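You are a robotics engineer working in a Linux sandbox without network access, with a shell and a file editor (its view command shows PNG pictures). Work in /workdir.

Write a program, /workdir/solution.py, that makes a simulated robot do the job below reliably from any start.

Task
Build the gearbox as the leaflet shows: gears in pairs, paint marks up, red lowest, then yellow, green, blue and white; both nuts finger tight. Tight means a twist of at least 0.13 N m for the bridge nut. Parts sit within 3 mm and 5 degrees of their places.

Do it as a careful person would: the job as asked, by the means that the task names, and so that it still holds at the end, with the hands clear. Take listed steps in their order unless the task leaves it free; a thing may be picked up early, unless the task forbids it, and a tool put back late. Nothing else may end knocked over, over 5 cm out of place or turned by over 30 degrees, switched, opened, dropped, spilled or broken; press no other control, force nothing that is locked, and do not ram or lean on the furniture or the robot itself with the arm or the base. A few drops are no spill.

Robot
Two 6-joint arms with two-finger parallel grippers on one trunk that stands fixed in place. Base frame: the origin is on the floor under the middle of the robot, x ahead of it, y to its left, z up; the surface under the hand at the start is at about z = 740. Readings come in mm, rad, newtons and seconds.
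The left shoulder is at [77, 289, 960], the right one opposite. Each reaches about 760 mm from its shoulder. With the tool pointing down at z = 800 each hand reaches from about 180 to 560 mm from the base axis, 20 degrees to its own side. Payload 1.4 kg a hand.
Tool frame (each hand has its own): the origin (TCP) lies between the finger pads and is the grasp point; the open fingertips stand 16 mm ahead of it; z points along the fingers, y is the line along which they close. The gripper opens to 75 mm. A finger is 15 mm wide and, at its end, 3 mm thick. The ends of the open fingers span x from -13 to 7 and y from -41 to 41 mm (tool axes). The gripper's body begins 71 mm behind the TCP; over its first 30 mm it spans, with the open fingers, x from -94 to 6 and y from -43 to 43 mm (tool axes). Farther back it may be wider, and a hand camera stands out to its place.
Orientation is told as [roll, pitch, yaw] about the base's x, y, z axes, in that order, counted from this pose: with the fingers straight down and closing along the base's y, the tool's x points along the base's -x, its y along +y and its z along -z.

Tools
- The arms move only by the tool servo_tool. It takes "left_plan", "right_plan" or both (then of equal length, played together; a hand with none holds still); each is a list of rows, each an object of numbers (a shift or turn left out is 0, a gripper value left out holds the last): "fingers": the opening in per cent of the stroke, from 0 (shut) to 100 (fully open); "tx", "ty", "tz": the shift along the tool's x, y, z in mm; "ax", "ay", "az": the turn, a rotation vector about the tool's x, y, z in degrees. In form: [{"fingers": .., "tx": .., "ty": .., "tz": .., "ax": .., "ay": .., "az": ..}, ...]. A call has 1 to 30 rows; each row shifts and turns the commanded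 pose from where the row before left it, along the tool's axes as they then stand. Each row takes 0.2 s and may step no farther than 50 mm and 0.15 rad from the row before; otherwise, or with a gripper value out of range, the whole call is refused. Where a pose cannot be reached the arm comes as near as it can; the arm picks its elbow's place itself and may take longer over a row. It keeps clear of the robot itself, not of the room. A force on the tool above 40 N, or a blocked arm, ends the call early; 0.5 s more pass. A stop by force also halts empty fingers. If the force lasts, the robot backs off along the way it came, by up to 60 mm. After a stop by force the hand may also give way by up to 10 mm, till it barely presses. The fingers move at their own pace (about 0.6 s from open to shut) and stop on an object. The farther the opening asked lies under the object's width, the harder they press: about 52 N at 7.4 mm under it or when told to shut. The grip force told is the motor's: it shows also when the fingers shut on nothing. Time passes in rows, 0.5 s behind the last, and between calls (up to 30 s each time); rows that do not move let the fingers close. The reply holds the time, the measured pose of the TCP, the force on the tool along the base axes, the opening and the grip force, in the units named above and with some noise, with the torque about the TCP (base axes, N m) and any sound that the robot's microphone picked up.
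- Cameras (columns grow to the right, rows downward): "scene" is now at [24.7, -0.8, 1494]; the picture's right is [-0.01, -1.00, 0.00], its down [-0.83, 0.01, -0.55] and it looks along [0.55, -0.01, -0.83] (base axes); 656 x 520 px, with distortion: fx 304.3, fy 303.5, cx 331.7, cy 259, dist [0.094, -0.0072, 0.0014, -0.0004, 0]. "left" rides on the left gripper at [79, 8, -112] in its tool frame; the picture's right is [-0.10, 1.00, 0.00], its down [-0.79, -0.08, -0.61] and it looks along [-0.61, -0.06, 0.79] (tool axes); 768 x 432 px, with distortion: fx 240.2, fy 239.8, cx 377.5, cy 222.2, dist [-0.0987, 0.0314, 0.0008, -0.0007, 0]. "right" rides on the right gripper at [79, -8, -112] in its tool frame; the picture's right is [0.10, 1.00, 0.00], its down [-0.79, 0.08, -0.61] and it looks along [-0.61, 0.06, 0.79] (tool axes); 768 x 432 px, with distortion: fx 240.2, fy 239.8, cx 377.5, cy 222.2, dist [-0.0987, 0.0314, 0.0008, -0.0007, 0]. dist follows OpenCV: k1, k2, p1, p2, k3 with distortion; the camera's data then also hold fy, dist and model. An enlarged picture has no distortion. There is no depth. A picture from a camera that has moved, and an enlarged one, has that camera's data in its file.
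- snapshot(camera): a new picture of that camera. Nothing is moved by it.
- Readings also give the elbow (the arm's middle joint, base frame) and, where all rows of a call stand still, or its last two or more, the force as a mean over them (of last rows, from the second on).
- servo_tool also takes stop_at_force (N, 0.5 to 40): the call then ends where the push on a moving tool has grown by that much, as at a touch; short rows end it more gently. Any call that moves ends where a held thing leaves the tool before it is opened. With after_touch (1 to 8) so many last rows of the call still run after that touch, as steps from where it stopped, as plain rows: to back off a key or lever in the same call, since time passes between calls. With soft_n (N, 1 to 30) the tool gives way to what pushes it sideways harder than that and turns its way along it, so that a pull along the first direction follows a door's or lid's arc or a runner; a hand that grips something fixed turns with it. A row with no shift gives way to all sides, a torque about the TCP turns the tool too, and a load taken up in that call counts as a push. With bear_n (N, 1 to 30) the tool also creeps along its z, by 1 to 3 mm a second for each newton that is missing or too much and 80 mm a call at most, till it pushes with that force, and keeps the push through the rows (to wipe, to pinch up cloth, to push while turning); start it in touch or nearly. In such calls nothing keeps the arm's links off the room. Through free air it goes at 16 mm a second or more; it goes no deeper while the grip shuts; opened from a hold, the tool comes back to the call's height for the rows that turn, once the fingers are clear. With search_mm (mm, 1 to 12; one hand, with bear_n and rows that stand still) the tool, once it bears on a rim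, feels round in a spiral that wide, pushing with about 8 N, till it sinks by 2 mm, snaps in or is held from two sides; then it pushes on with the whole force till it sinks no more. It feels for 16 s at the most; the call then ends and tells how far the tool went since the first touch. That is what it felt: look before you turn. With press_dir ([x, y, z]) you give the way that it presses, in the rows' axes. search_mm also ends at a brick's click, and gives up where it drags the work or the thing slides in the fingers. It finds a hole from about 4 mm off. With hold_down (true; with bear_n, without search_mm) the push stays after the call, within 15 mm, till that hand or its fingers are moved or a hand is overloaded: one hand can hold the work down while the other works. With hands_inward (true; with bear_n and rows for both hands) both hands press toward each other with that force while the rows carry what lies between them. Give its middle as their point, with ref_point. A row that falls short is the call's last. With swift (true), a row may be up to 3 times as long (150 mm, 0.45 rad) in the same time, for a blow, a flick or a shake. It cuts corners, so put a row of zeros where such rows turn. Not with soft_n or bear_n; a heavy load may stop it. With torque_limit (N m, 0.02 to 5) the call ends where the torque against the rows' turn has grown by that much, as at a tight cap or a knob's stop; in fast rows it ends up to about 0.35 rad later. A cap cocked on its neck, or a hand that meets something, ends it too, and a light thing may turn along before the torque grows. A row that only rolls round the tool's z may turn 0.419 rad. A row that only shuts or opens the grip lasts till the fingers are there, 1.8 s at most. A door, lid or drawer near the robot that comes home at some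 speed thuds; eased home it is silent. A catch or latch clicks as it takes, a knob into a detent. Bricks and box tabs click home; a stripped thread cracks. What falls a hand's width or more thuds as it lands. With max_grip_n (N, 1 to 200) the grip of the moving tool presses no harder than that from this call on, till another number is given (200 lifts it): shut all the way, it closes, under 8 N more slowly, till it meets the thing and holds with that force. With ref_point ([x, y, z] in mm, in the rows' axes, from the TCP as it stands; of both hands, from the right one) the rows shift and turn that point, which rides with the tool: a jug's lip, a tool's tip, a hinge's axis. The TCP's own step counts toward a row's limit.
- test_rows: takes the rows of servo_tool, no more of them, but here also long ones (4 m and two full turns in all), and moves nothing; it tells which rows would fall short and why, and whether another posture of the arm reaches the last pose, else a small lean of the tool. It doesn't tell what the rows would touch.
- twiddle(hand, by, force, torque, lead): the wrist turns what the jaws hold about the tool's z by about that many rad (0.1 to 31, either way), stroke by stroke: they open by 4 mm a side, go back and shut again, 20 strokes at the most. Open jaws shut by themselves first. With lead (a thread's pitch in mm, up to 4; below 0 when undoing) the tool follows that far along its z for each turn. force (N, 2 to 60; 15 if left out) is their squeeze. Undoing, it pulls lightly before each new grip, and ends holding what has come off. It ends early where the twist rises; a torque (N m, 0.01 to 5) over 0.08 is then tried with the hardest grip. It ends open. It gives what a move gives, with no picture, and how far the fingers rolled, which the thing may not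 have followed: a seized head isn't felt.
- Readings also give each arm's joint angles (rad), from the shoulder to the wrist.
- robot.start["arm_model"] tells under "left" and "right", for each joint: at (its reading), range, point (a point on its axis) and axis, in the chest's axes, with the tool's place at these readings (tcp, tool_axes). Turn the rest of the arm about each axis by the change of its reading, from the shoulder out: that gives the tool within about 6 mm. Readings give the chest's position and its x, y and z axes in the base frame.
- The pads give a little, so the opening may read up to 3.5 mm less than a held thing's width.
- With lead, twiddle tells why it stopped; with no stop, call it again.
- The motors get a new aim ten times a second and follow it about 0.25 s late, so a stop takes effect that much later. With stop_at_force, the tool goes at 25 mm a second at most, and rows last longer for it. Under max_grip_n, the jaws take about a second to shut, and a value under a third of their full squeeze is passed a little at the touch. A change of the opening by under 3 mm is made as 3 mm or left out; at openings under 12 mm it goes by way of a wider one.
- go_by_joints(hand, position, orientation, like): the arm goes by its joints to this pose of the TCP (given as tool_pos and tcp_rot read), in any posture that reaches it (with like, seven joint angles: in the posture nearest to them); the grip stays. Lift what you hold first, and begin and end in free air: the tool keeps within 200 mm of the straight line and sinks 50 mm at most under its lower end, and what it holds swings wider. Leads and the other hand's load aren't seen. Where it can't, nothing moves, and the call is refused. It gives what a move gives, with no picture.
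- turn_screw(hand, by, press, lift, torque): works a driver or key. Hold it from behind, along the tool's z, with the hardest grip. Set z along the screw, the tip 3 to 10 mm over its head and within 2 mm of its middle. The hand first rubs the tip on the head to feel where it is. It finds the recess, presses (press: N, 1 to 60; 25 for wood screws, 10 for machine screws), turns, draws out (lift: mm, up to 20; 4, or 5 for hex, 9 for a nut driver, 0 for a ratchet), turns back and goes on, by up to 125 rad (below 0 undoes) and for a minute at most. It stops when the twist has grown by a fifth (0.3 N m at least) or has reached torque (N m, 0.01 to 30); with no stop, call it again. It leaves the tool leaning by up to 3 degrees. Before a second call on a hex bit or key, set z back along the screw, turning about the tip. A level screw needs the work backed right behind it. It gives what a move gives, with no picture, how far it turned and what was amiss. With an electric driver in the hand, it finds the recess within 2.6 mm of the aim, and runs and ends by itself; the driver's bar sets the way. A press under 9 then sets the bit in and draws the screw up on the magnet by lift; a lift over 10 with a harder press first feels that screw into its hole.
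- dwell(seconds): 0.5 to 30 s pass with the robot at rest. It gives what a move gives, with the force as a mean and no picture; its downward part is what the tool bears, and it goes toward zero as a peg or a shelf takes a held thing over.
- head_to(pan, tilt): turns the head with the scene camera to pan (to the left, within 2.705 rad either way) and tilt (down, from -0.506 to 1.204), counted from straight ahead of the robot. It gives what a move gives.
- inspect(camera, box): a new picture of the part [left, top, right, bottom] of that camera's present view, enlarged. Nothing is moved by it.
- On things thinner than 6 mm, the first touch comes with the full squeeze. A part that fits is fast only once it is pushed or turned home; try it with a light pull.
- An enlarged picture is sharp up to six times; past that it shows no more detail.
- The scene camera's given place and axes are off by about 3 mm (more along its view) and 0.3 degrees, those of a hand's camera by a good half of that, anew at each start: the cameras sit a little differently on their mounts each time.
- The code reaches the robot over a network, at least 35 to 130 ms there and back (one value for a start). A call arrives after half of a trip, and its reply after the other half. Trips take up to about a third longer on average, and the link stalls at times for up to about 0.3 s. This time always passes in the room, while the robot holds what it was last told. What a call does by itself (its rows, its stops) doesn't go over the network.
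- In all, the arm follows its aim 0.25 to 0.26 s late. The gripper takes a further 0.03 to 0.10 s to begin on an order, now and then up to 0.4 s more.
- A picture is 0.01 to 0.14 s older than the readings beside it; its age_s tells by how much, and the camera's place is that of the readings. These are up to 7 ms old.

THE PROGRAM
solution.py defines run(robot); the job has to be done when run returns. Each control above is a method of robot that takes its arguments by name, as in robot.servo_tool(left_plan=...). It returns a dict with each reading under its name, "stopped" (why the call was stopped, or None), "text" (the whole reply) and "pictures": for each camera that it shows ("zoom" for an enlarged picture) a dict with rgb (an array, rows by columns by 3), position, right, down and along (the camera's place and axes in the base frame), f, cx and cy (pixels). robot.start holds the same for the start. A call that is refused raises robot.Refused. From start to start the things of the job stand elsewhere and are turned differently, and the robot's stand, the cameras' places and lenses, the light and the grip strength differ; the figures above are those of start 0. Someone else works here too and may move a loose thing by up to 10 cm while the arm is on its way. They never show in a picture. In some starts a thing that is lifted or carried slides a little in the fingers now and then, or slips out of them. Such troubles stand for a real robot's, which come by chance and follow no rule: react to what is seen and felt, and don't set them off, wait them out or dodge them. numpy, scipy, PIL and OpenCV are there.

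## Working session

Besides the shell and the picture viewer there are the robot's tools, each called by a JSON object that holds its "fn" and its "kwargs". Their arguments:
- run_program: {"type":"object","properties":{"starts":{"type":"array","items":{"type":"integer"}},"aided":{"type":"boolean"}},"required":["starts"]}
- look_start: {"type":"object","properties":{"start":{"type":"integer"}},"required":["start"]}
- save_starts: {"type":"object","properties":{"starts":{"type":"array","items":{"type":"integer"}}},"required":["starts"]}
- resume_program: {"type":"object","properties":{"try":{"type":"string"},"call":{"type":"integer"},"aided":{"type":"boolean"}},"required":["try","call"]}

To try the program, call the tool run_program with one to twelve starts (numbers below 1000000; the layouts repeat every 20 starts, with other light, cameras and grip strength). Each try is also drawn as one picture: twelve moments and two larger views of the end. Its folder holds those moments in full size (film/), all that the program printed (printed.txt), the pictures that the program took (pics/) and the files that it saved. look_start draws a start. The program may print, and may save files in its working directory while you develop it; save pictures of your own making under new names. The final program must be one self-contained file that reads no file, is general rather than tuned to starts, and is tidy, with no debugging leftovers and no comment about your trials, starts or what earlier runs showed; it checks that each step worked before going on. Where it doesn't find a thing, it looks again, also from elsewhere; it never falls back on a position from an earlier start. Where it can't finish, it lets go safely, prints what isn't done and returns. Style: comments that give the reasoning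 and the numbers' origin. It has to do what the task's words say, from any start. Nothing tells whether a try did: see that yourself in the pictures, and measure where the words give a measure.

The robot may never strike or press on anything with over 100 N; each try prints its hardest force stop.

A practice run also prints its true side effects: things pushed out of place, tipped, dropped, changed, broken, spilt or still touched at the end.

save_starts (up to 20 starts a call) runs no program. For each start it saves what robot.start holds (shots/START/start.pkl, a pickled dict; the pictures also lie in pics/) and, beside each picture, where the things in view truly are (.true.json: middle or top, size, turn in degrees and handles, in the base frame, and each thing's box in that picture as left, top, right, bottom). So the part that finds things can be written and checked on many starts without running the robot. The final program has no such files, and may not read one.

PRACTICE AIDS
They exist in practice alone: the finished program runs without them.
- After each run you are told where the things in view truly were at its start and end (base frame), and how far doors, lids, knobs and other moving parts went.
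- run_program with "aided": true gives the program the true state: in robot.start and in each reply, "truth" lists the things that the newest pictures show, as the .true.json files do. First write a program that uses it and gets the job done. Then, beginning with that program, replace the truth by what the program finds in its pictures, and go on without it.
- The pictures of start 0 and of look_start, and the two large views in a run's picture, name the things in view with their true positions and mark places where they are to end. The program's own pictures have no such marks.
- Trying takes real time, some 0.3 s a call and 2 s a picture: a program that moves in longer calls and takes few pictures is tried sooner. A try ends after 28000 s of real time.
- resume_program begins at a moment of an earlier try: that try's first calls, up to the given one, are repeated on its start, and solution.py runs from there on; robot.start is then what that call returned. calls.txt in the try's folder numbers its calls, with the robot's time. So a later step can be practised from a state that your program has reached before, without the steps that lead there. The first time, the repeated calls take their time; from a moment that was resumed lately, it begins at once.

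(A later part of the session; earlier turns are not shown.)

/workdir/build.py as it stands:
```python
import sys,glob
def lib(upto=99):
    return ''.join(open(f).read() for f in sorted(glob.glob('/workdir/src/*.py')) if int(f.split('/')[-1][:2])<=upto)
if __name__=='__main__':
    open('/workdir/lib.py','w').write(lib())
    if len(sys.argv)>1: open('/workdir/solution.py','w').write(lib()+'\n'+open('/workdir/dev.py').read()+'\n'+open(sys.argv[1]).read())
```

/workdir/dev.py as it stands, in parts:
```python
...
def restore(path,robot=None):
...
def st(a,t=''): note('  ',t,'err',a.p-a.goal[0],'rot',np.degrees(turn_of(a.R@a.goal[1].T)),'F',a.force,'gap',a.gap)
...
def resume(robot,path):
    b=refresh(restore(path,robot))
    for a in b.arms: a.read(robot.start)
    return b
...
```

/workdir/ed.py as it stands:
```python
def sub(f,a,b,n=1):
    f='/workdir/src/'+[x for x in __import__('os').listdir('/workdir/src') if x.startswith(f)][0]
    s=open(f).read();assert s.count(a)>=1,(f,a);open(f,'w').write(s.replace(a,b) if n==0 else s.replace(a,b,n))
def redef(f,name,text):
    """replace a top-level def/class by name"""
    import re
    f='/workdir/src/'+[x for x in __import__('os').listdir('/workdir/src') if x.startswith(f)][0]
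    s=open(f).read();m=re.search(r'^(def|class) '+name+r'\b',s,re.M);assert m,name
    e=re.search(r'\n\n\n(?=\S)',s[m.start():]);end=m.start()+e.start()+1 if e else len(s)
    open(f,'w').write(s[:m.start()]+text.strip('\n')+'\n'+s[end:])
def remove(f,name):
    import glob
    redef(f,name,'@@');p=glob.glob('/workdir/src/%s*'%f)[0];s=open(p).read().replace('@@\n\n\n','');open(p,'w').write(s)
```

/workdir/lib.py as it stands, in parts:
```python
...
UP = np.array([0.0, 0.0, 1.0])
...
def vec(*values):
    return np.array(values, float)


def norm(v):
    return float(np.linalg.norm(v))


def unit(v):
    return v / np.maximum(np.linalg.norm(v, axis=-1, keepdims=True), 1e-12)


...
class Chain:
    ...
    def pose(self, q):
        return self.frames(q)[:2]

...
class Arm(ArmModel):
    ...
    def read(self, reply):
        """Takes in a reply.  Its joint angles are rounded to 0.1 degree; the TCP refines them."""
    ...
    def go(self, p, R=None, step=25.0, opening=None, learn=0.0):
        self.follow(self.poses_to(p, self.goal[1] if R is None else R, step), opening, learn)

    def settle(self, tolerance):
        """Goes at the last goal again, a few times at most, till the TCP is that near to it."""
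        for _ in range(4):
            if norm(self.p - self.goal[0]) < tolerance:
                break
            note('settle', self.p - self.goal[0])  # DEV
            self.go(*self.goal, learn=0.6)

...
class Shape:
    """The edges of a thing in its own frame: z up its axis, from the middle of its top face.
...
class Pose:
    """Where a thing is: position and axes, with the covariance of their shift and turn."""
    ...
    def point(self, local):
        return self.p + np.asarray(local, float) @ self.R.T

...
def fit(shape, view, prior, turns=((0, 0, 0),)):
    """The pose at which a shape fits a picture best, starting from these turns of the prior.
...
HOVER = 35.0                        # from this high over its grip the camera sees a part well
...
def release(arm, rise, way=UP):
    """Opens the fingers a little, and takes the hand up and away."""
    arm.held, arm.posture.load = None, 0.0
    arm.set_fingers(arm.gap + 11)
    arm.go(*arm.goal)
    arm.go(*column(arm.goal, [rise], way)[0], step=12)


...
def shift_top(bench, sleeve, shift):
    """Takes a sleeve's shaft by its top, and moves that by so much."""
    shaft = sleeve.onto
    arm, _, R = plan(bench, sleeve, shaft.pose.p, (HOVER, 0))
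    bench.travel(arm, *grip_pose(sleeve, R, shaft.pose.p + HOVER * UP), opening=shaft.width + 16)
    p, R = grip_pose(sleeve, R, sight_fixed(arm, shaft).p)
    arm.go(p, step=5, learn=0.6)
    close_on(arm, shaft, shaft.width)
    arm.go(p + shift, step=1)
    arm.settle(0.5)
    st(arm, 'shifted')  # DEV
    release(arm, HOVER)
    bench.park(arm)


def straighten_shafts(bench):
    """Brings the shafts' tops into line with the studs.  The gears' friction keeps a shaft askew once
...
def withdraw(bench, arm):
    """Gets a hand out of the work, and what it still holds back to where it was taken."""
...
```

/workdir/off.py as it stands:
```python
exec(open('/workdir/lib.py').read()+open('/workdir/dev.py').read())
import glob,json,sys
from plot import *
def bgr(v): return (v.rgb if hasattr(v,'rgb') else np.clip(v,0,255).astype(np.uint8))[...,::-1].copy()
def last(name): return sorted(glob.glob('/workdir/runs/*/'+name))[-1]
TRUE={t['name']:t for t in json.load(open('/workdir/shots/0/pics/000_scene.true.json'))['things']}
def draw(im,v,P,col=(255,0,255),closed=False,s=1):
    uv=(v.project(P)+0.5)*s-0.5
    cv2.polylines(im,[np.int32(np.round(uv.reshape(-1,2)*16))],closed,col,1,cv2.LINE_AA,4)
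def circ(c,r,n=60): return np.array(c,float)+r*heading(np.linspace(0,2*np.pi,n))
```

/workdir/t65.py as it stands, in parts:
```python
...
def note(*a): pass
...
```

View /workdir/runs/065_start127/film.png

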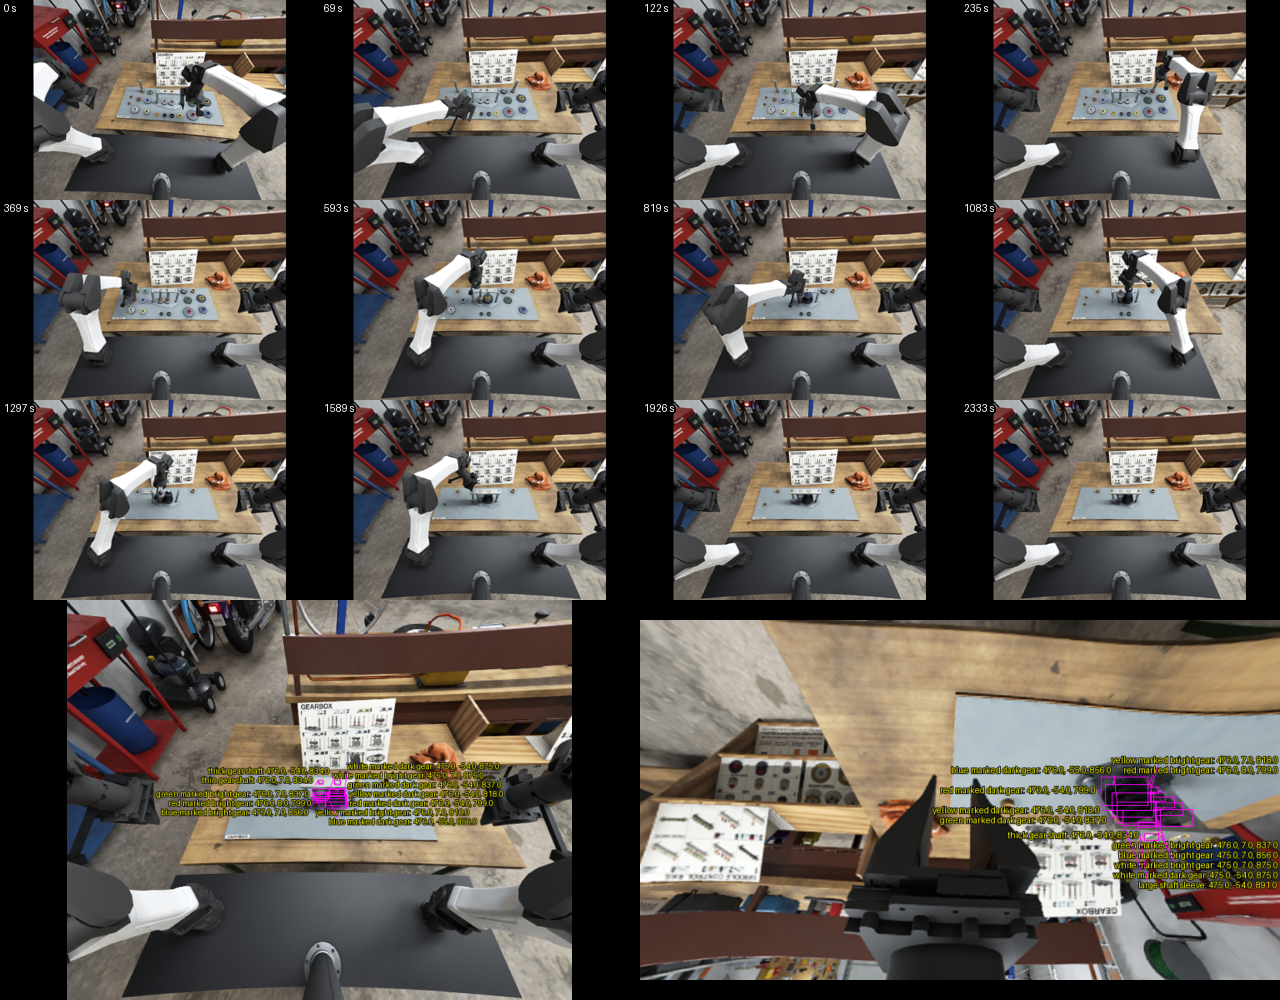

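```bash
cd /workdir && sed -n 76,125p runs/065_start127/log.txt | cut -c1-160 | grep -v "  obs"; grep -c stroke runs/065_start127/log.txt; grep "^stroke" runs/065_start127/log.txt | tail -4; ls runs/065_start127/film | tail -4
```

```text
   shifted err [-1.9   0.38 -0.93] rot [ 0.27  0.48 -0.09] F [-5.1  2.  -1.3] gap 16.0
plan (np.float64(5.249999999999999), 12.0, <<run_path>.Arm object at 0x7f8b299d0830>, -1, 0.75, np.float64(0.22500000000000003))
   like bridge 0.55
   at err [-0.26 -0.98  0.04] rot [ 0.03 -0.09 -0.28] F [1.8 0.7 1.9] gap 58.9
held bridge [-2.53 -1.23  2.18] [ 0.71 -0.43  0.89] gap 43.5
vantage [-40. -60.  20.]
   like stud by the thin shaft 0.71
   like stud by the thick shaft 0.50
studs apart 199.99176877354304
held bridge [-0.67  0.19  0.23] [ 0.04  0.16 -0.04] gap 43.5
line_up 0.4 at 37
   lower err [-0.01  0.03  0.88] rot [-0.02 -0.01  0.06] F [ 5.5 -2.7 -1.4] gap 43.5
held bridge [-0.18 -0.02  0.19] [-0.03  0.01 -0.09] gap 43.5
height [18.35 18.38]
   lower err [-0.23 -1.25  3.35] rot [-0.02 -0.04 -0.08] F [ 1.1  0.  -0.6] gap 43.5
held bridge [ 0.1  -0.07 -0.04] [-0.07  0.05  0.07] gap 43.5
height [0.3  0.17]
   like bridge 0.63
seated [-0.5   0.11 -0.57] [-0.23 -0.05 -0.25]
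== 17 nut by the thin shaft 79
checkpoint cp1500
there 0.57 0.51 0.58 0.59 
plan left 0.55 [-28.65 -28.65]
   like nut by the thin shaft 0.69
   at err [-0.36  0.    0.82] rot [-0.05 -0.13  0.15] F [ 1.  -0.1  2. ] gap 33.5
held nut by the thin shaft [ 0.36 -0.52 -0.14] [ 0.32 -0.36  0.15] gap 16.0
vantage [  0. -10.   0.]
   like stud by the thin shaft 0.70
held nut by the thin shaft [ 0.15  0.01 -0.22] [0.15 0.08 0.07] gap 16.0
line_up 0.6 at 7
   lower err [-0.36  0.02  3.16] rot [-0.02 -0.04 -0.08] F [ 6.  -4.7  4.3] gap 16.0
held nut by the thin shaft [0.   0.01 0.08] [ 0.27 -0.45 -0.1 ] gap 16.0
nut on [-0.91 -0.31  7.09] [-0.17 -0.59 27.92]
40
stroke 121 [-0.04  0.    0.05] 16.0 None
stroke 119 [-0.05  0.02  0.1 ] 16.0 None
stroke 12 [-0.16 -0.01 -0.13] 16.0 stopped in row 3 (right hand): the torque grew by the amount asked; the commanded pose is now the measured one
stroke 11 [ 0.14  0.03 -0.03] 16.0 stopped in row 10 (right hand): the torque grew by the amount asked; the commanded pose is now the measured one
08_1297s.png
09_1589s.png
10_1926s.png
11_2333s.png
```

```bash
cd /workdir && cat > p3.py <<'E'
from ed import *
sub('70','''    arm.go(p + shift, step=1)
    arm.settle(0.5)
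    st(arm, 'shifted')  # DEV
    release(arm, HOVER)''','''    # The soft arm has to be sent well beyond before the gears slide; the pads give by half a millimetre.
    start, way = arm.p, unit(shift)
    for beyond in range(0, 21, 2):
        arm.go(p + shift + beyond * way)
        note('push', beyond, arm.p - start, arm.force)  # DEV
        if (arm.p - start) @ way > norm(shift) + 0.5:
            break
    arm.go(p + shift)
    st(arm, 'shifted')  # DEV
    release(arm, HOVER)''')
E
python3 p3.py; cat > e39.py <<'E'
def run(robot):
    b=resume(robot,'/workdir/runs/063_start127/cp1214.pkl')
    for a in b.arms: withdraw(b,a)
    straighten_shafts(b)
    for s,d in ((-1,vec(0,-3,0)),(-2,vec(-3,1,0))):
        shift_top(b,b.kit.rings[s],d)
    straighten_shafts(b)
E
python3 build.py e39.py
```

```text
(no output)
```

{"fn": "resume_program", "kwargs": {"try": "063_start127", "call": 748}}

```text
start 127: the program ran to its end; ended at 1410 s after 104 calls; force stops 0; side effects: none; picture: runs/066_start127/film.png
truly, at the start (base frame, mm): thin gear shaft middle [590.0, 225.0, 829.0], turned -90.0 degrees; small thrust collar middle [360.0, 65.0, 756.0], turned -90.0 degrees; red marked bright gear middle [495.0, 240.0, 761.0], turned -90.0 degrees; yellow marked bright gear middle [375.0, 150.0, 761.0], turned -90.0 degrees; green marked bright gear middle [585.0, 150.0, 761.0], turned -90.0 degrees; blue marked bright gear middle [485.0, 160.0, 761.0], turned -90.0 degrees; white marked bright gear middle [390.0, 250.0, 761.0], turned -90.0 degrees; small shaft sleeve middle [355.0, 0.0, 758.0], turned -90.0 degrees; thick gear shaft middle [590.0, -295.0, 829.0], turned -90.0 degrees; large thrust collar middle [360.0, -125.0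, 756.0], turned -90.0 degrees; red marked dark gear middle [375.0, -225.0, 761.0], turned -90.0 degrees; yellow marked dark gear middle [510.0, -355.0, 761.0], turned -90.0 degrees; green marked dark gear middle [490.0, -235.0, 761.0], turned -90.0 degrees; blue marked dark gear middle [395.0, -345.0, 761.0], turned -90.0 degrees; white marked dark gear middle [587.0, -210.0, 761.0], turned -90.0 degrees; large shaft sleeve middle [355.0, -60.0, 758.0], turned -90.0 degrees
truly, at the end (base frame, mm): thin gear shaft middle [474.0, 7.0, 835.0], turned -124.0 degrees; small thrust collar middle [475.0, 7.0, 786.0], turned -59.0 degrees; red marked bright gear middle [475.0, 7.0, 799.0], turned -90.0 degrees; yellow marked bright gear middle [475.0, 7.0, 818.0], turned -72.0 degrees; green marked bright gear middle [474.0, 7.0, 837.0], turned -82.0 degrees; blue marked bright gear middle [474.0, 7.0, 856.0], turned -80.0 degrees; white marked bright gear middle [474.0, 7.0, 875.0], turned -100.0 degrees; small shaft sleeve middle [474.0, 7.0, 891.0], turned -81.0 degrees; thick gear shaft middle [475.0, -55.0, 835.0], turned -59.0 degrees; red marked dark gear middle [475.0, -55.0, 799.0], turned -101.0 degrees; yellow marked dark gear middle [475.0, -55.0, 818.0], turned -23.0 degrees; green marked dark gear middle [475.0, -55.0, 837.0], turned -38.0 degrees; blue marked dark gear middle [475.0, -56.0, 856.0], turned -22.0 degrees; white marked dark gear middle [474.0, -56.0, 875.0], turned -40.0 degrees; large shaft sleeve middle [475.0, -56.0, 891.0], turned -127.0 degrees; bearing bridge middle [579.0, 66.0, 758.0], turned -90.0 degrees
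```

```bash
cd /workdir && grep -v "  obs\|like" runs/066_start127/log.txt | cut -c1-160
```

```text
askew right [ 3.93 -0.17  0.  ] [ 0.16 -1.35  0.  ] 199.69839316138544
plan left 3.1 lean 0.45 yaws [-1.11 -0.61]
push 0 [ 0.72  0.26 -0.37] [-6.7  3.5 -0.4]
push 2 [ 1.36  0.35 -0.6 ] [-6.1  3.2 -0.4]
push 4 [ 2.17  0.35 -0.64] [-6.8  2.7 -1.2]
push 6 [ 3.42  0.22 -0.31] [-6.5  4.1 -1.2]
push 8 [ 4.11 -0.21 -0.45] [-7.5  3.8  0.3]
push 10 [ 5.27 -0.16 -0.25] [-8.4  2.8 -0.9]
   shifted err [-0.28  0.12  2.67] rot [-0.23  0.02 -0.08] F [ 6.3 -2.8  2.5] gap 16.1
askew right [ 1.27 -0.45  0.  ] [ 0.09 -1.47  0.  ] 199.38628097038855
plan right 4.6 lean 0.25 yaws [1.03 0.29]
push 0 [-0.55 -0.75  0.25] [6.3 5.5 0.8]
push 2 [-0.61 -1.43  0.17] [3.4 3.5 0.3]
push 4 [-0.75 -2.05  0.17] [5.9 5.7 0. ]
push 6 [-0.85 -2.74  0.23] [7.  6.4 0.3]
push 8 [-1.57 -3.52  0.31] [6.4 5.1 0.8]
   shifted err [-1.2   0.94 -3.8 ] rot [0.43 0.17 0.25] F [-6.5 -4.8  0.1] gap 21.1
plan left 3.1 lean 0.45 yaws [-1.11 -0.11]
push 0 [-0.8   0.55 -0.06] [ 5.5 -3.1  1.5]
push 2 [-1.84  1.07  0.04] [ 6.8 -3.5  2. ]
push 4 [-2.55  1.4  -0.04] [ 5.7 -2.9  0.7]
push 6 [-2.88  1.47  0.18] [10.4 -7.7  2. ]
push 8 [-3.81  1.68 -0.07] [ 8.  -4.4  0.4]
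   shifted err [ 0.91 -0.22 -0.48] rot [-0.02 -0.67  0.3 ] F [-4.9  4.1  0.9] gap 16.0
askew right [ 2.28 -0.99  0.  ] [0.56 0.28 0.  ] 199.39116003734364
plan left 3.1 lean 0.45 yaws [-1.11 -0.11]
push 0 [ 0.4  -0.34 -0.1 ] [-5.5  5.6  0. ]
push 2 [ 0.98 -0.79  0.01] [-6.3  4.7  1.5]
push 4 [ 1.59 -1.17  0.12] [-6.9  5.4 -0.4]
push 6 [ 2.52 -1.52  0.17] [-5.5  4.   0.3]
push 8 [ 3.17 -1.75 -0.2 ] [-11.    8.4   0.5]
   shifted err [-1.85  1.24 -1.6 ] rot [0.43 0.69 0.06] F [ 5.7 -4.1  1.2] gap 16.0
askew right [ 0.71 -1.41  0.  ] [ 0.35 -0.35  0.  ] 197.90316707675512
```

```bash
cd /workdir && cat > p4.py <<'E'
from ed import *
sub('70','''    arm.go(p + shift)
    st(arm, 'shifted')''','''    arm.go(p + shift - 2 * UP)       # eases off, without lifting the shaft
    st(arm, 'shifted')''')
E
python3 p4.py; python3 build.py e0.py; rm -rf runs/04[0-9]_*/obs/*.pkl runs/05[0-6]_*/obs/*.pkl; du -sh runs
```

```text
12G	runs
```

{"fn": "run_program", "kwargs": {"starts": [129,131,132,133,134,135]}}

```text
start 129: the program ran to its end; ended at 1905 s after 1022 calls; force stops 0; side effects: none; picture: runs/067_start129/film.png
truly, at the start (base frame, mm): thin gear shaft middle [590.0, 225.0, 829.0], turned -90.0 degrees; small thrust collar middle [360.0, 65.0, 756.0], turned -90.0 degrees; red marked bright gear middle [495.0, 240.0, 761.0], turned -90.0 degrees; yellow marked bright gear middle [375.0, 150.0, 761.0], turned -90.0 degrees; green marked bright gear middle [585.0, 150.0, 761.0], turned -90.0 degrees; blue marked bright gear middle [485.0, 160.0, 761.0], turned -90.0 degrees; white marked bright gear middle [390.0, 250.0, 761.0], turned -90.0 degrees; small shaft sleeve middle [355.0, 0.0, 758.0], turned -90.0 degrees; thick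 gear shaft middle [590.0, -295.0, 829.0], turned -90.0 degrees; large thrust collar middle [360.0, -125.0, 756.0], turned -90.0 degrees; red marked dark gear middle [375.0, -225.0, 761.0], turned -90.0 degrees; yellow marked dark gear middle [510.0, -355.0, 761.0], turned -90.0 degrees; green marked dark gear middle [490.0, -235.0, 761.0], turned -90.0 degrees; blue marked dark gear middle [395.0, -345.0, 761.0], turned -90.0 degrees; white marked dark gear middle [587.0, -210.0, 761.0], turned -90.0 degrees; large shaft sleeve middle [355.0, -60.0, 758.0], turned -90.0 degrees
truly, at the end (base frame, mm): thin gear shaft middle [476.0, 8.0, 834.0], turned -118.0 degrees; small thrust collar middle [476.0, 8.0, 786.0], turned -116.0 degrees; red marked bright gear middle [475.0, 8.0, 799.0], turned -105.0 degrees; yellow marked bright gear middle [475.0, 8.0, 818.0], turned -85.0 degrees; green marked bright gear middle [475.0, 8.0, 837.0], turned -96.0 degrees; blue marked bright gear middle [476.0, 8.0, 856.0], turned -122.0 degrees; white marked bright gear middle [476.0, 8.0, 875.0], turned -132.0 degrees; small shaft sleeve middle [475.0, 8.0, 891.0], turned -80.0 degrees; thick gear shaft middle [475.0, -54.0, 834.0], turned -59.0 degrees; large thrust collar middle [475.0, -54.0, 786.0], turned -90.0 degrees; red marked dark gear middle [476.0, -54.0, 799.0], turned -44.0 degrees; yellow marked dark gear middle [475.0, -54.0, 818.0], turned -24.0 degrees; green marked dark gear middle [476.0, -54.0, 837.0], turned -39.0 degrees; blue marked dark gear middle [476.0, -54.0, 856.0], turned -23.0 degrees; white marked dark gear middle [475.0, -54.0, 875.0], turned -40.0 degrees; large shaft sleeve middle [475.0, -54.0, 891.0], turned -128.0 degrees
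The gearbox is built, and both nuts are tight.

start 131: the program ran to its end; ended at 2057 s after 1052 calls; force stops 0; side effects: none; picture: runs/067_start131/film.png
truly, at the start (base frame, mm): thin gear shaft middle [590.0, 225.0, 829.0], turned -90.0 degrees; small thrust collar middle [360.0, 65.0, 756.0], turned -90.0 degrees; red marked bright gear middle [495.0, 240.0, 761.0], turned -90.0 degrees; yellow marked bright gear middle [375.0, 150.0, 761.0], turned -90.0 degrees; green marked bright gear middle [585.0, 150.0, 761.0], turned -90.0 degrees; blue marked bright gear middle [485.0, 160.0, 761.0], turned -90.0 degrees; white marked bright gear middle [390.0, 250.0, 761.0], turned -90.0 degrees; small shaft sleeve middle [355.0, 0.0, 758.0], turned -90.0 degrees; thick gear shaft middle [590.0, -295.0, 829.0], turned -90.0 degrees; large thrust collar middle [360.0, -125.0, 756.0], turned -90.0 degrees; red marked dark gear middle [375.0, -225.0, 761.0], turned -90.0 degrees; yellow marked dark gear middle [510.0, -355.0, 761.0], turned -90.0 degrees; green marked dark gear middle [490.0, -235.0, 761.0], turned -90.0 degrees; blue marked dark gear middle [395.0, -345.0, 761.0], turned -90.0 degrees; white marked dark gear middle [587.0, -210.0, 761.0], turned -90.0 degrees; large shaft sleeve middle [355.0, -60.0, 758.0], turned -90.0 degrees
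truly, at the end (base frame, mm): thin gear shaft middle [475.0, 8.0, 834.0], turned -118.0 degrees; small thrust collar middle [476.0, 7.0, 786.0], turned -102.0 degrees; red marked bright gear middle [476.0, 8.0, 799.0], turned -90.0 degrees; yellow marked bright gear middle [476.0, 8.0, 818.0], turned -71.0 degrees; green marked bright gear middle [476.0, 7.0, 837.0], turned -66.0 degrees; blue marked bright gear middle [476.0, 7.0, 856.0], turned -79.0 degrees; white marked bright gear middle [475.0, 7.0, 875.0], turned -131.0 degrees; small shaft sleeve middle [475.0, 7.0, 891.0], turned -36.0 degrees; thick gear shaft middle [475.0, -54.0, 834.0], turned -59.0 degrees; large thrust collar middle [475.0, -54.0, 786.0], turned -62.0 degrees; red marked dark gear middle [476.0, -54.0, 799.0], turned -44.0 degrees; yellow marked dark gear middle [475.0, -54.0, 818.0], turned -66.0 degrees; green marked dark gear middle [475.0, -54.0, 837.0], turned -39.0 degrees; blue marked dark gear middle [475.0, -55.0, 856.0], turned -23.0 degrees; white marked dark gear middle [475.0, -55.0, 875.0], turned -41.0 degrees; large shaft sleeve middle [475.0, -55.0, 891.0], turned -99.0 degrees
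The gearbox is built, and both nuts are tight.

start 132: the program ran to its end; ended at 1918 s after 1011 calls; force stops 0; side effects: none; picture: runs/067_start132/film.png
truly, at the start (base frame, mm): thin gear shaft middle [590.0, 225.0, 829.0], turned -90.0 degrees; small thrust collar middle [360.0, 65.0, 756.0], turned -90.0 degrees; red marked bright gear middle [495.0, 240.0, 761.0], turned -90.0 degrees; yellow marked bright gear middle [375.0, 150.0, 761.0], turned -90.0 degrees; green marked bright gear middle [585.0, 150.0, 761.0], turned -90.0 degrees; blue marked bright gear middle [485.0, 160.0, 761.0], turned -90.0 degrees; white marked bright gear middle [390.0, 250.0, 761.0], turned -90.0 degrees; small shaft sleeve middle [355.0, 0.0, 758.0], turned -90.0 degrees; thick gear shaft middle [590.0, -295.0, 829.0], turned -90.0 degrees; large thrust collar middle [360.0, -125.0, 756.0], turned -90.0 degrees; red marked dark gear middle [375.0, -225.0, 761.0], turned -90.0 degrees; yellow marked dark gear middle [510.0, -355.0, 761.0], turned -90.0 degrees; green marked dark gear middle [490.0, -235.0, 761.0], turned -90.0 degrees; blue marked dark gear middle [395.0, -345.0, 761.0], turned -90.0 degrees; white marked dark gear middle [587.0, -210.0, 761.0], turned -90.0 degrees; large shaft sleeve middle [355.0, -60.0, 758.0], turned -90.0 degrees
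truly, at the end (base frame, mm): thin gear shaft middle [476.0, 8.0, 834.0], turned -117.0 degrees; small thrust collar middle [476.0, 8.0, 786.0], turned -61.0 degrees; red marked bright gear middle [476.0, 8.0, 799.0], turned -90.0 degrees; yellow marked bright gear middle [476.0, 8.0, 818.0], turned -72.0 degrees; green marked bright gear middle [476.0, 8.0, 837.0], turned -81.0 degrees; blue marked bright gear middle [476.0, 8.0, 856.0], turned -79.0 degrees; white marked bright gear middle [475.0, 8.0, 875.0], turned -102.0 degrees; small shaft sleeve middle [476.0, 8.0, 891.0], turned -52.0 degrees; thick gear shaft middle [475.0, -54.0, 834.0], turned -60.0 degrees; large thrust collar middle [476.0, -54.0, 786.0], turned -105.0 degrees; red marked dark gear middle [475.0, -55.0, 799.0], turned -44.0 degrees; yellow marked dark gear middle [476.0, -54.0, 818.0], turned -23.0 degrees; green marked dark gear middle [476.0, -54.0, 837.0], turned -39.0 degrees; blue marked dark gear middle [476.0, -54.0, 856.0], turned -23.0 degrees; white marked dark gear middle [475.0, -54.0, 875.0], turned -40.0 degrees; large shaft sleeve middle [475.0, -54.0, 891.0], turned -171.0 degrees
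The gearbox is built, and both nuts are tight.

start 133: the program ran to its end; ended at 1996 s after 1011 calls; force stops 0; side effects: none; picture: runs/067_start133/film.png
truly, at the start (base frame, mm): thin gear shaft middle [590.0, 225.0, 829.0], turned -90.0 degrees; small thrust collar middle [360.0, 65.0, 756.0], turned -90.0 degrees; red marked bright gear middle [495.0, 240.0, 761.0], turned -90.0 degrees; yellow marked bright gear middle [375.0, 150.0, 761.0], turned -90.0 degrees; green marked bright gear middle [585.0, 150.0, 761.0], turned -90.0 degrees; blue marked bright gear middle [485.0, 160.0, 761.0], turned -90.0 degrees; white marked bright gear middle [390.0, 250.0, 761.0], turned -90.0 degrees; small shaft sleeve middle [355.0, 0.0, 758.0], turned -90.0 degrees; thick gear shaft middle [590.0, -295.0, 829.0], turned -90.0 degrees; large thrust collar middle [360.0, -125.0, 756.0], turned -90.0 degrees; red marked dark gear middle [375.0, -225.0, 761.0], turned -90.0 degrees; yellow marked dark gear middle [510.0, -355.0, 761.0], turned -90.0 degrees; green marked dark gear middle [490.0, -235.0, 761.0], turned -90.0 degrees; blue marked dark gear middle [395.0, -345.0, 761.0], turned -90.0 degrees; white marked dark gear middle [587.0, -210.0, 761.0], turned -90.0 degrees; large shaft sleeve middle [355.0, -60.0, 758.0], turned -90.0 degrees
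truly, at the end (base frame, mm): thin gear shaft middle [476.0, 8.0, 834.0], turned -117.0 degrees; small thrust collar middle [476.0, 8.0, 786.0], turned -99.0 degrees; red marked bright gear middle [476.0, 8.0, 799.0], turned -85.0 degrees; yellow marked bright gear middle [476.0, 8.0, 818.0], turned -71.0 degrees; green marked bright gear middle [476.0, 8.0, 837.0], turned -78.0 degrees; blue marked bright gear middle [476.0, 8.0, 856.0], turned -78.0 degrees; white marked bright gear middle [475.0, 7.0, 875.0], turned -88.0 degrees; small shaft sleeve middle [476.0, 7.0, 891.0], turned -51.0 degrees; thick gear shaft middle [475.0, -54.0, 834.0], turned -60.0 degrees; large thrust collar middle [475.0, -54.0, 786.0], turned -61.0 degrees; red marked dark gear middle [476.0, -54.0, 799.0], turned -87.0 degrees; yellow marked dark gear middle [476.0, -54.0, 818.0], turned -68.0 degrees; green marked dark gear middle [476.0, -54.0, 837.0], turned -83.0 degrees; blue marked dark gear middle [476.0, -55.0, 856.0], turned -24.0 degrees; white marked dark gear middle [475.0, -54.0, 875.0], turned -41.0 degrees; large shaft sleeve middle [476.0, -54.0, 891.0], turned -41.0 degrees
green bright gear: the left arm was stopped: stopped in row 4 (left hand): the held thing left the tool; the c
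The gearbox is built, and both nuts are tight.

start 134: the program ran to its end; ended at 1885 s after 985 calls; force stops 0; side effects: none; picture: runs/067_start134/film.png
truly, at the start (base frame, mm): thin gear shaft middle [590.0, 225.0, 829.0], turned -90.0 degrees; small thrust collar middle [360.0, 65.0, 756.0], turned -90.0 degrees; red marked bright gear middle [495.0, 240.0, 761.0], turned -90.0 degrees; yellow marked bright gear middle [375.0, 150.0, 761.0], turned -90.0 degrees; green marked bright gear middle [585.0, 150.0, 761.0], turned -90.0 degrees; blue marked bright gear middle [485.0, 160.0, 761.0], turned -90.0 degrees; white marked bright gear middle [390.0, 250.0, 761.0], turned -90.0 degrees; small shaft sleeve middle [355.0, 0.0, 758.0], turned -90.0 degrees; thick gear shaft middle [590.0, -295.0, 829.0], turned -90.0 degrees; large thrust collar middle [360.0, -125.0, 756.0], turned -90.0 degrees; red marked dark gear middle [375.0, -225.0, 761.0], turned -90.0 degrees; yellow marked dark gear middle [510.0, -355.0, 761.0], turned -90.0 degrees; green marked dark gear middle [490.0, -235.0, 761.0], turned -90.0 degrees; blue marked dark gear middle [395.0, -345.0, 761.0], turned -90.0 degrees; white marked dark gear middle [587.0, -210.0, 761.0], turned -90.0 degrees; large shaft sleeve middle [355.0, -60.0, 758.0], turned -90.0 degrees
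truly, at the end (base frame, mm): thin gear shaft middle [476.0, 8.0, 834.0], turned -119.0 degrees; small thrust collar middle [476.0, 8.0, 786.0], turned -116.0 degrees; red marked bright gear middle [476.0, 8.0, 799.0], turned -90.0 degrees; yellow marked bright gear middle [476.0, 8.0, 818.0], turned -71.0 degrees; green marked bright gear middle [476.0, 7.0, 837.0], turned -81.0 degrees; blue marked bright gear middle [476.0, 7.0, 856.0], turned -79.0 degrees; white marked bright gear middle [476.0, 7.0, 875.0], turned -74.0 degrees; small shaft sleeve middle [476.0, 7.0, 891.0], turned -79.0 degrees; thick gear shaft middle [475.0, -54.0, 834.0], turned -60.0 degrees; large thrust collar middle [475.0, -54.0, 786.0], turned -61.0 degrees; red marked dark gear middle [476.0, -54.0, 799.0], turned -45.0 degrees; yellow marked dark gear middle [476.0, -54.0, 818.0], turned -24.0 degrees; green marked dark gear middle [476.0, -54.0, 837.0], turned -40.0 degrees; blue marked dark gear middle [476.0, -54.0, 856.0], turned -24.0 degrees; white marked dark gear middle [475.0, -54.0, 875.0], turned -41.0 degrees; large shaft sleeve middle [475.0, -54.0, 891.0], turned -113.0 degrees
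The gearbox is built, and both nuts are tight.

start 135: the program ran to its end; ended at 2003 s after 1018 calls; force stops 0; side effects: none; picture: runs/067_start135/film.png
truly, at the start (base frame, mm): thin gear shaft middle [590.0, 225.0, 829.0], turned -90.0 degrees; small thrust collar middle [360.0, 65.0, 756.0], turned -90.0 degrees; red marked bright gear middle [495.0, 240.0, 761.0], turned -90.0 degrees; yellow marked bright gear middle [375.0, 150.0, 761.0], turned -90.0 degrees; green marked bright gear middle [585.0, 150.0, 761.0], turned -90.0 degrees; blue marked bright gear middle [485.0, 160.0, 761.0], turned -90.0 degrees; white marked bright gear middle [390.0, 250.0, 761.0], turned -90.0 degrees; small shaft sleeve middle [355.0, 0.0, 758.0], turned -90.0 degrees; thick gear shaft middle [590.0, -295.0, 829.0], turned -90.0 degrees; large thrust collar middle [360.0, -125.0, 756.0], turned -90.0 degrees; red marked dark gear middle [375.0, -225.0, 761.0], turned -90.0 degrees; yellow marked dark gear middle [510.0, -355.0, 761.0], turned -90.0 degrees; green marked dark gear middle [490.0, -235.0, 761.0], turned -90.0 degrees; blue marked dark gear middle [395.0, -345.0, 761.0], turned -90.0 degrees; white marked dark gear middle [587.0, -210.0, 761.0], turned -90.0 degrees; large shaft sleeve middle [355.0, -60.0, 758.0], turned -90.0 degrees
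truly, at the end (base frame, mm): thin gear shaft middle [476.0, 8.0, 834.0], turned -117.0 degrees; small thrust collar middle [476.0, 8.0, 786.0], turned -59.0 degrees; red marked bright gear middle [476.0, 8.0, 799.0], turned -89.0 degrees; yellow marked bright gear middle [476.0, 8.0, 818.0], turned -71.0 degrees; green marked bright gear middle [475.0, 8.0, 837.0], turned -80.0 degrees; blue marked bright gear middle [475.0, 8.0, 856.0], turned -79.0 degrees; white marked bright gear middle [475.0, 7.0, 875.0], turned -131.0 degrees; small shaft sleeve middle [475.0, 8.0, 891.0], turned -23.0 degrees; thick gear shaft middle [475.0, -54.0, 834.0], turned -59.0 degrees; large thrust collar middle [475.0, -54.0, 786.0], turned -105.0 degrees; red marked dark gear middle [475.0, -54.0, 799.0], turned -45.0 degrees; yellow marked dark gear middle [475.0, -54.0, 818.0], turned -58.0 degrees; green marked dark gear middle [475.0, -54.0, 837.0], turned -39.0 degrees; blue marked dark gear middle [475.0, -54.0, 856.0], turned -23.0 degrees; white marked dark gear middle [475.0, -54.0, 875.0], turned -40.0 degrees; large shaft sleeve middle [475.0, -54.0, 891.0], turned -157.0 degrees
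yellow dark gear: the yellow dark gear is not to be seen where it should be
The gearbox is built, and both nuts are tight.
```

```bash
cd /workdir; ls runs/067_start131; ls runs/067_start131/pics | tail -5; ls runs/067_start131/pics | wc -l; ls runs/067_start131/film; tail -12 runs/067_start131/calls.txt | cut -c1-250; for s in 129 131 132 133 134 135; do echo == $s; grep "^askew\|^height\|TROUBLE\|^push" runs/067_start$s/log.txt | cut -c1-130; grep -B1 "torque grew" runs/067_start$s/log.txt | grep -v "^--" | cut -c1-60 | tr '\n' ' '; echo; done
```

```text
calls.txt
cp1.pkl
cp1210.pkl
cp1624.pkl
cp230.pkl
cp275.pkl
cp323.pkl
cp371.pkl
cp420.pkl
cp467.pkl
cp521.pkl
cp569.pkl
cp618.pkl
cp678.pkl
cp728.pkl
cp775.pkl
cp825.pkl
cp895.pkl
cp945.pkl
cp991.pkl
film
film.png
log.txt
obs
pics
printed.txt
solution.py
985_zoom.png
991_zoom.json
991_zoom.png
997_zoom.json
997_zoom.png
562
00_0s.png
01_86s.png
02_205s.png
03_291s.png
04_468s.png
05_653s.png
06_824s.png
07_993s.png
08_1352s.png
09_1583s.png
10_1802s.png
11_2057s.png
1041 2038.4 s servo_tool
1042 2039.9 s servo_tool
1043 2041.0 s servo_tool
1044 2042.2 s servo_tool
1045 2043.2 s dwell
1046 2043.3 s inspect
1047 2044.5 s servo_tool
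1048 2048.2 s servo_tool
1049 2049.2 s servo_tool
1050 2051.2 s servo_tool
1051 2056.4 s servo_tool
1052 2057.3 s go_by_joints
== 129
askew right [-0.43 -1.75  0.  ] [-0.27 -1.44  0.  ] 199.52374753842716
push 0 [-0.3  -0.1   0.12] [-2.   0.8 -3.1]
push 2 [-0.29 -0.96 -0.71] [-6.5  6.3  0.7]
push 4 [-0.64 -1.56  0.13] [-1.1  2.1 -0.2]
push 6 [-0.94 -2.11 -0.36] [-1.2  2.   0.2]
push 8 [-1.21 -2.59 -0.38] [-1.4  3.   0.6]
askew right [ 0.12 -0.41  0.  ] [-0.1  -1.14  0.  ] 200.16758282694542
height [18.01 17.92]
height [-0.59 -0.53]
nut [-0.83 -0.48 -1.76] [  0.1   -0.39 -30.79] stroke 12 [ 0.03  0.03 -0.05] 16.0 stopped in row 3 (left ha nut [-1.09 -0.49 -2.28] [  0.21  -0.32 -42.82] stroke 8 [ 0.08 -0.03 -0.03] 16.0 stopped in row 8 (left han nut [-0.87  0.27 -1.05] [ 0.04 -0.4  20.82] stroke 16 [-0.15 -0.09 -0.12] 16.0 stopped in row 4 (right h nut [-0.71 -0.07 -1.14] [ 0.2  -0.44  4.91] stroke 9 [-0.11 -0.05  0.  ] 16.0 stopped in row 8 (right ha 
== 131
askew right [-0.38 -2.05  0.  ] [-0.18 -1.68  0.  ] 198.87829083788145
push 0 [-0.19 -0.52 -0.5 ] [-3.7  4.4 -0.2]
push 2 [ 0.   -0.81 -0.48] [-5.5  5.4  0.7]
push 4 [-0.24 -0.82 -0.37] [-5.5  4.6 -0.1]
push 6 [-0.33 -1.9  -0.53] [-5.4  6.5 -0.7]
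push 8 [-0.19 -3.38 -0.33] [-6.   6.7 -0.6]
askew right [-0.36 -1.73  0.  ] [-0.14 -1.88  0.  ] 198.42728615810418
push 0 [ 0.08 -0.57 -0.06] [5.  4.  1.5]
push 2 [ 0.1  -1.46  0.03] [4.8 5.7 0.9]
push 4 [ 0.18 -1.89 -0.06] [5.3 5.4 1.2]
push 6 [ 0.07 -2.37  0.05] [5.1 5.7 0.1]
push 8 [ 0.13 -3.04  0.26] [5.2 5.4 0. ]
askew right [-0.61 -1.75  0.  ] [ 0.05 -0.24  0.  ] 198.47053494119848
push 0 [-0.26 -0.3  -0.58] [-4.6  5.3 -0.1]
push 2 [-0.32 -1.41 -0.34] [-5.9  5.8  0.8]
push 4 [-0.61 -2.1  -0.36] [-6.   5.4  0.4]
push 6 [-0.58 -2.38 -0.34] [-4.8  6.2  0. ]
askew right [-0.15 -1.32  0.  ] [ 0.32 -0.87  0.  ] 198.62843230763687
height [20.21 19.74]
height [-0.34 -0.01]
nut [-0.25 -0.67 -2.09] [  0.    -0.34 -30.53] stroke 12 [-0.09 -0.08 -0.06] 15.8 stopped in row 3 (left ha nut [-0.49 -0.57 -2.44] [  0.2   -0.34 -42.45] stroke 10 [ 0.04  0.07 -0.04] 15.8 stopped in row 9 (left ha nut [-0.04 -0.63 -2.17] [-0.12 -0.17 18.27] stroke 12 [-0.04 -0.1  -0.12] 15.8 stopped in row 3 (right h nut [ 0.09 -0.71 -2.24] [-0.17 -0.23  5.68] stroke 8 [-0.07  0.   -0.02] 15.8 stopped in row 8 (right ha 
== 132
askew right [ 0.19 -1.43  0.  ] [ 0.09 -1.23  0.  ] 199.8507243615531
height [18.02 18.18]
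height [0.03 0.09]
nut [-0.14 -0.82 -2.32] [-0.12 -0.42 29.32] stroke 10 [ 0.05  0.03 -0.15] 16.0 stopped in row 3 (left ha nut [-0.17 -0.65 -2.42] [-0.02 -0.74 19.09] stroke 12 [ 0.03 -0.03  0.04] 16.0 stopped in row 10 (left h nut [-0.31  0.11 -1.41] [ 0.02 -0.42 18.6 ] stroke 11 [-0.03 -0.03 -0.14] 16.0 stopped in row 3 (right h nut [-0.37 -0.07 -1.34] [ 0.08 -0.37  7.23] stroke 7 [-0.19  0.02  0.04] 16.0 stopped in row 8 (right ha 
== 133
TROUBLE the left arm was stopped: stopped in row 4 (left hand): the held thing left the tool; the commanded pose is now the measur
askew right [ 0.32 -0.96  0.  ] [ 0.13 -1.35  0.  ] 200.20213677433813
height [17.37 17.12]
height [-1.26 -1.21]
nut [-0.31 -0.79 -1.96] [ 0.07 -0.12 29.43] stroke 12 [ 0.01 -0.01 -0.09] 15.8 stopped in row 3 (left ha nut [-0.5  -0.45 -2.12] [ 0.03 -0.11 16.96] stroke 10 [ 0.08 -0.11 -0.03] 15.8 stopped in row 8 (left ha nut [ 0.37 -1.27 -2.12] [ 0.09 -0.16 17.99] stroke 11 [ 0.01 -0.06 -0.11] 15.8 stopped in row 3 (right h nut [ 0.07 -1.21 -2.06] [ 0.24 -0.01  6.81] stroke 8 [ 0.02 -0.03 -0.08] 15.8 stopped in row 7 (right ha 
== 134
askew right [ 0.05 -1.06  0.  ] [ 0.16 -1.35  0.  ] 200.5655455426751
height [17.98 16.82]
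height [1.14 0.55]
nut [-0.5  -0.9  -2.01] [  0.07  -0.31 -33.69] stroke 12 [ 0.02  0.   -0.1 ] 16.0 stopped in row 3 (left ha nut [-0.56 -0.27 -2.22] [  0.31  -0.29 -45.45] stroke 7 [ 0.08 -0.04 -0.01] 16.0 stopped in row 6 (left han nut [-0.08 -0.85 -1.86] [ 0.19 -0.42 18.16] stroke 9 [-0.01  0.03 -0.14] 16.0 stopped in row 3 (right ha nut [-0.1  -0.6  -1.86] [ 0.26 -0.42  9.63] stroke 14 [-0.07  0.   -0.02] 16.0 stopped in row 12 (right  
== 135
TROUBLE the yellow dark gear is not to be seen where it should be [(array([264.34, 450.4 , 999.31]), 39.9), (array([ 497.22, -353.
askew right [-0.01 -1.13  0.  ] [ 0.26 -1.46  0.  ] 199.67033971059791
height [26.52 26.61]
height [17.09 16.54]
height [-1.64 -1.21]
nut [-0.15 -0.77 -1.78] [  0.09  -0.48 -30.84] stroke 11 [ 0.01  0.02 -0.13] 15.7 stopped in row 3 (left ha nut [-0.43 -0.75 -2.22] [  0.2   -0.27 -42.29] stroke 11 [-0.09 -0.06  0.02] 16.1 stopped in row 9 (left ha nut [-0.17  0.33 -1.15] [-0.06 -0.34 21.09] stroke 12 [-0.04  0.03 -0.05] 15.7 stopped in row 3 (right h nut [-0.51 -0.01 -1.87] [ 0.04 -0.27  9.62] stroke 8 [-0.01 -0.02 -0.01] 15.7 stopped in row 8 (right ha 
```

```bash
cd /workdir && cat > t73.py <<'E'
exec(open('off.py').read())
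import re
for d in sorted(glob.glob('runs/067_*')):
    L=open(d+'/log.txt').read().split('\n')
    for i,l in enumerate(L):
        if 'like bridge' in l:
            n=int(L[i-1].split()[1]);shape,prior,turns,view,pose=restore(d+'/obs/%03d.pkl'%n)
            out=[]
            for y,rims in ((125,[(6.3,0,0)]),(62,[(9.2,1,0),(14.1,1,0)]),(0,[(11.7,1,0),(16.6,1,0)]),(-75,[(6.3,0,0)])):
                q=fit(Shape(rims),view,Pose(pose.point((0,y,0)),pose.R,(1,1,0.01),0.001))
                out.append('%6.2f(%.2f)'%(((q.p-pose.p)@pose.R)[1]*np.sign(pose.R[1,1]**2),q.support))
            print(d[-3:],n,*out,'cam',(view.pos-pose.p)@pose.R)
    k=[i for i,l in enumerate(L) if l.startswith('askew')][0]
    for l in L[k-8:k:2]:
        n=int(l.split()[1]);shape,prior,turns,view,pose=restore(d+'/obs/%03d.pkl'%n)
        free=fit(shape,view,Pose(pose.p,shift=(2,2,5),tilt=0.008))
        print('    ',n,pose.p,'free',free.p-pose.p,'ray',unit(pose.p-view.pos),'%.0f'%norm(pose.p-view.pos))
E
python3 t73.py
```

```text
129 105 124.81(0.51)  61.82(0.73)   0.04(0.75) -75.05(0.52) cam [ -15.78 -117.09   64.31]
129 116 124.84(0.25)  61.69(0.67)   0.12(0.75) -74.86(0.33) cam [   9.19 -120.48   61.22]
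     96 [468.07  66.14 925.59] free [ 0.11  0.23 -0.19] ray [ 0.44  0.75 -0.49] 235
     97 [ 469.36 -133.38  925.7 ] free [ 0.3  -0.07 -0.33] ray [ 0.67 -0.14 -0.73] 157
     98 [468.9    5.04 912.24] free [-0.16 -0.18  0.2 ] ray [ 0.52  0.57 -0.63] 202
     99 [469.14 -57.12 912.07] free [-0.05 -0.02  0.06] ray [ 0.6   0.31 -0.74] 174
131 116 124.72(0.19)  61.90(0.61)  -0.01(0.76) -74.82(0.54) cam [ -23.09 -114.98   64.3 ]
131 127 124.82(0.28)  61.76(0.63)  -0.01(0.74) -74.87(0.36) cam [  10.83 -119.77   62.52]
     97 [472.52  66.22 925.52] free [0.49 0.31 0.66] ray [ 0.43  0.76 -0.49] 235
     98 [ 474.61 -132.65  925.68] free [ 0.51 -0.11 -0.58] ray [ 0.67 -0.14 -0.73] 156
     99 [473.56   5.62 911.93] free [ 0.02  0.02 -0.02] ray [ 0.51  0.58 -0.64] 202
     100 [474.   -56.4  911.88] free [ 0.09  0.05 -0.11] ray [ 0.6   0.32 -0.74] 174
132 103 124.80(0.66)  61.81(0.72)   0.09(0.74) -75.75(0.51) cam [ -14.37 -111.24   70.77]
132 114 124.82(0.26)  61.80(0.66)  -0.05(0.71) -74.83(0.29) cam [   6.   -113.75   65.88]
     99 [477.48  70.72 925.74] free [-0.13 -0.02 -1.06] ray [ 0.44  0.76 -0.48] 232
     100 [ 477.84 -129.13  925.67] free [ 0.31 -0.07 -0.36] ray [ 0.66 -0.15 -0.73] 153
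     101 [477.4    9.2  912.03] free [-0.07 -0.08  0.09] ray [ 0.51  0.58 -0.63] 198
     102 [477.61 -52.96 911.86] free [ 0.04  0.02 -0.05] ray [ 0.6   0.31 -0.74] 170
133 95 124.42(0.50)  62.79(0.89)   0.42(0.78) -75.50(0.17) cam [-33.43 162.17  63.72]
133 108 122.87(0.35)  62.03(0.79)   0.33(0.78) -75.28(0.36) cam [  7.26 171.07  65.59]
     91 [476.81  65.72 925.94] free [-0.18 -0.01 -0.92] ray [ 0.45  0.75 -0.49] 233
     92 [ 477.22 -134.49  925.95] free [ 0.12 -0.03 -0.13] ray [ 0.67 -0.16 -0.73] 156
     93 [476.62   3.61 912.37] free [-0.17 -0.19  0.21] ray [ 0.52  0.57 -0.64] 199
     94 [476.93 -58.06 912.01] free [-0.02 -0.01  0.02] ray [ 0.6   0.3  -0.74] 172
134 102 125.06(0.58)  61.76(0.78)  -0.06(0.81) -74.93(0.58) cam [ -25.16 -113.6    62.16]
134 115 124.96(0.36)  61.85(0.77)  -0.34(0.66) -74.87(0.33) cam [  13.44 -119.35   70.28]
     98 [471.81  69.28 926.  ] free [-0.12 -0.33  0.24] ray [ 0.44  0.76 -0.48] 234
     99 [ 472.5  -131.29  925.97] free [ 0. -0. -0.] ray [ 0.67 -0.15 -0.72] 155
     100 [471.98   7.16 912.37] free [-0.22 -0.24  0.26] ray [ 0.52  0.58 -0.63] 200
     101 [472.08 -54.72 912.26] free [-0.14 -0.07  0.17] ray [ 0.61  0.31 -0.73] 172
135 101 124.60(0.52)  61.90(0.70)  -0.00(0.74) -74.97(0.57) cam [  -7.83 -121.15   63.87]
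135 118 124.87(0.18)  61.73(0.52)  -0.11(0.76) -74.98(0.28) cam [   7.62 -120.49   54.87]
     97 [467.42  67.61 925.73] free [-0.11  0.1  -1.03] ray [ 0.44  0.76 -0.48] 238
     98 [ 467.53 -132.06  925.86] free [ 0.25 -0.05 -0.28] ray [ 0.68 -0.12 -0.73] 157
     99 [467.46   5.85 911.96] free [-0. -0.  0.] ray [ 0.52  0.58 -0.63] 204
     100 [467.22 -55.72 911.84] free [ 0.07  0.04 -0.08] ray [ 0.6   0.33 -0.73] 176
```

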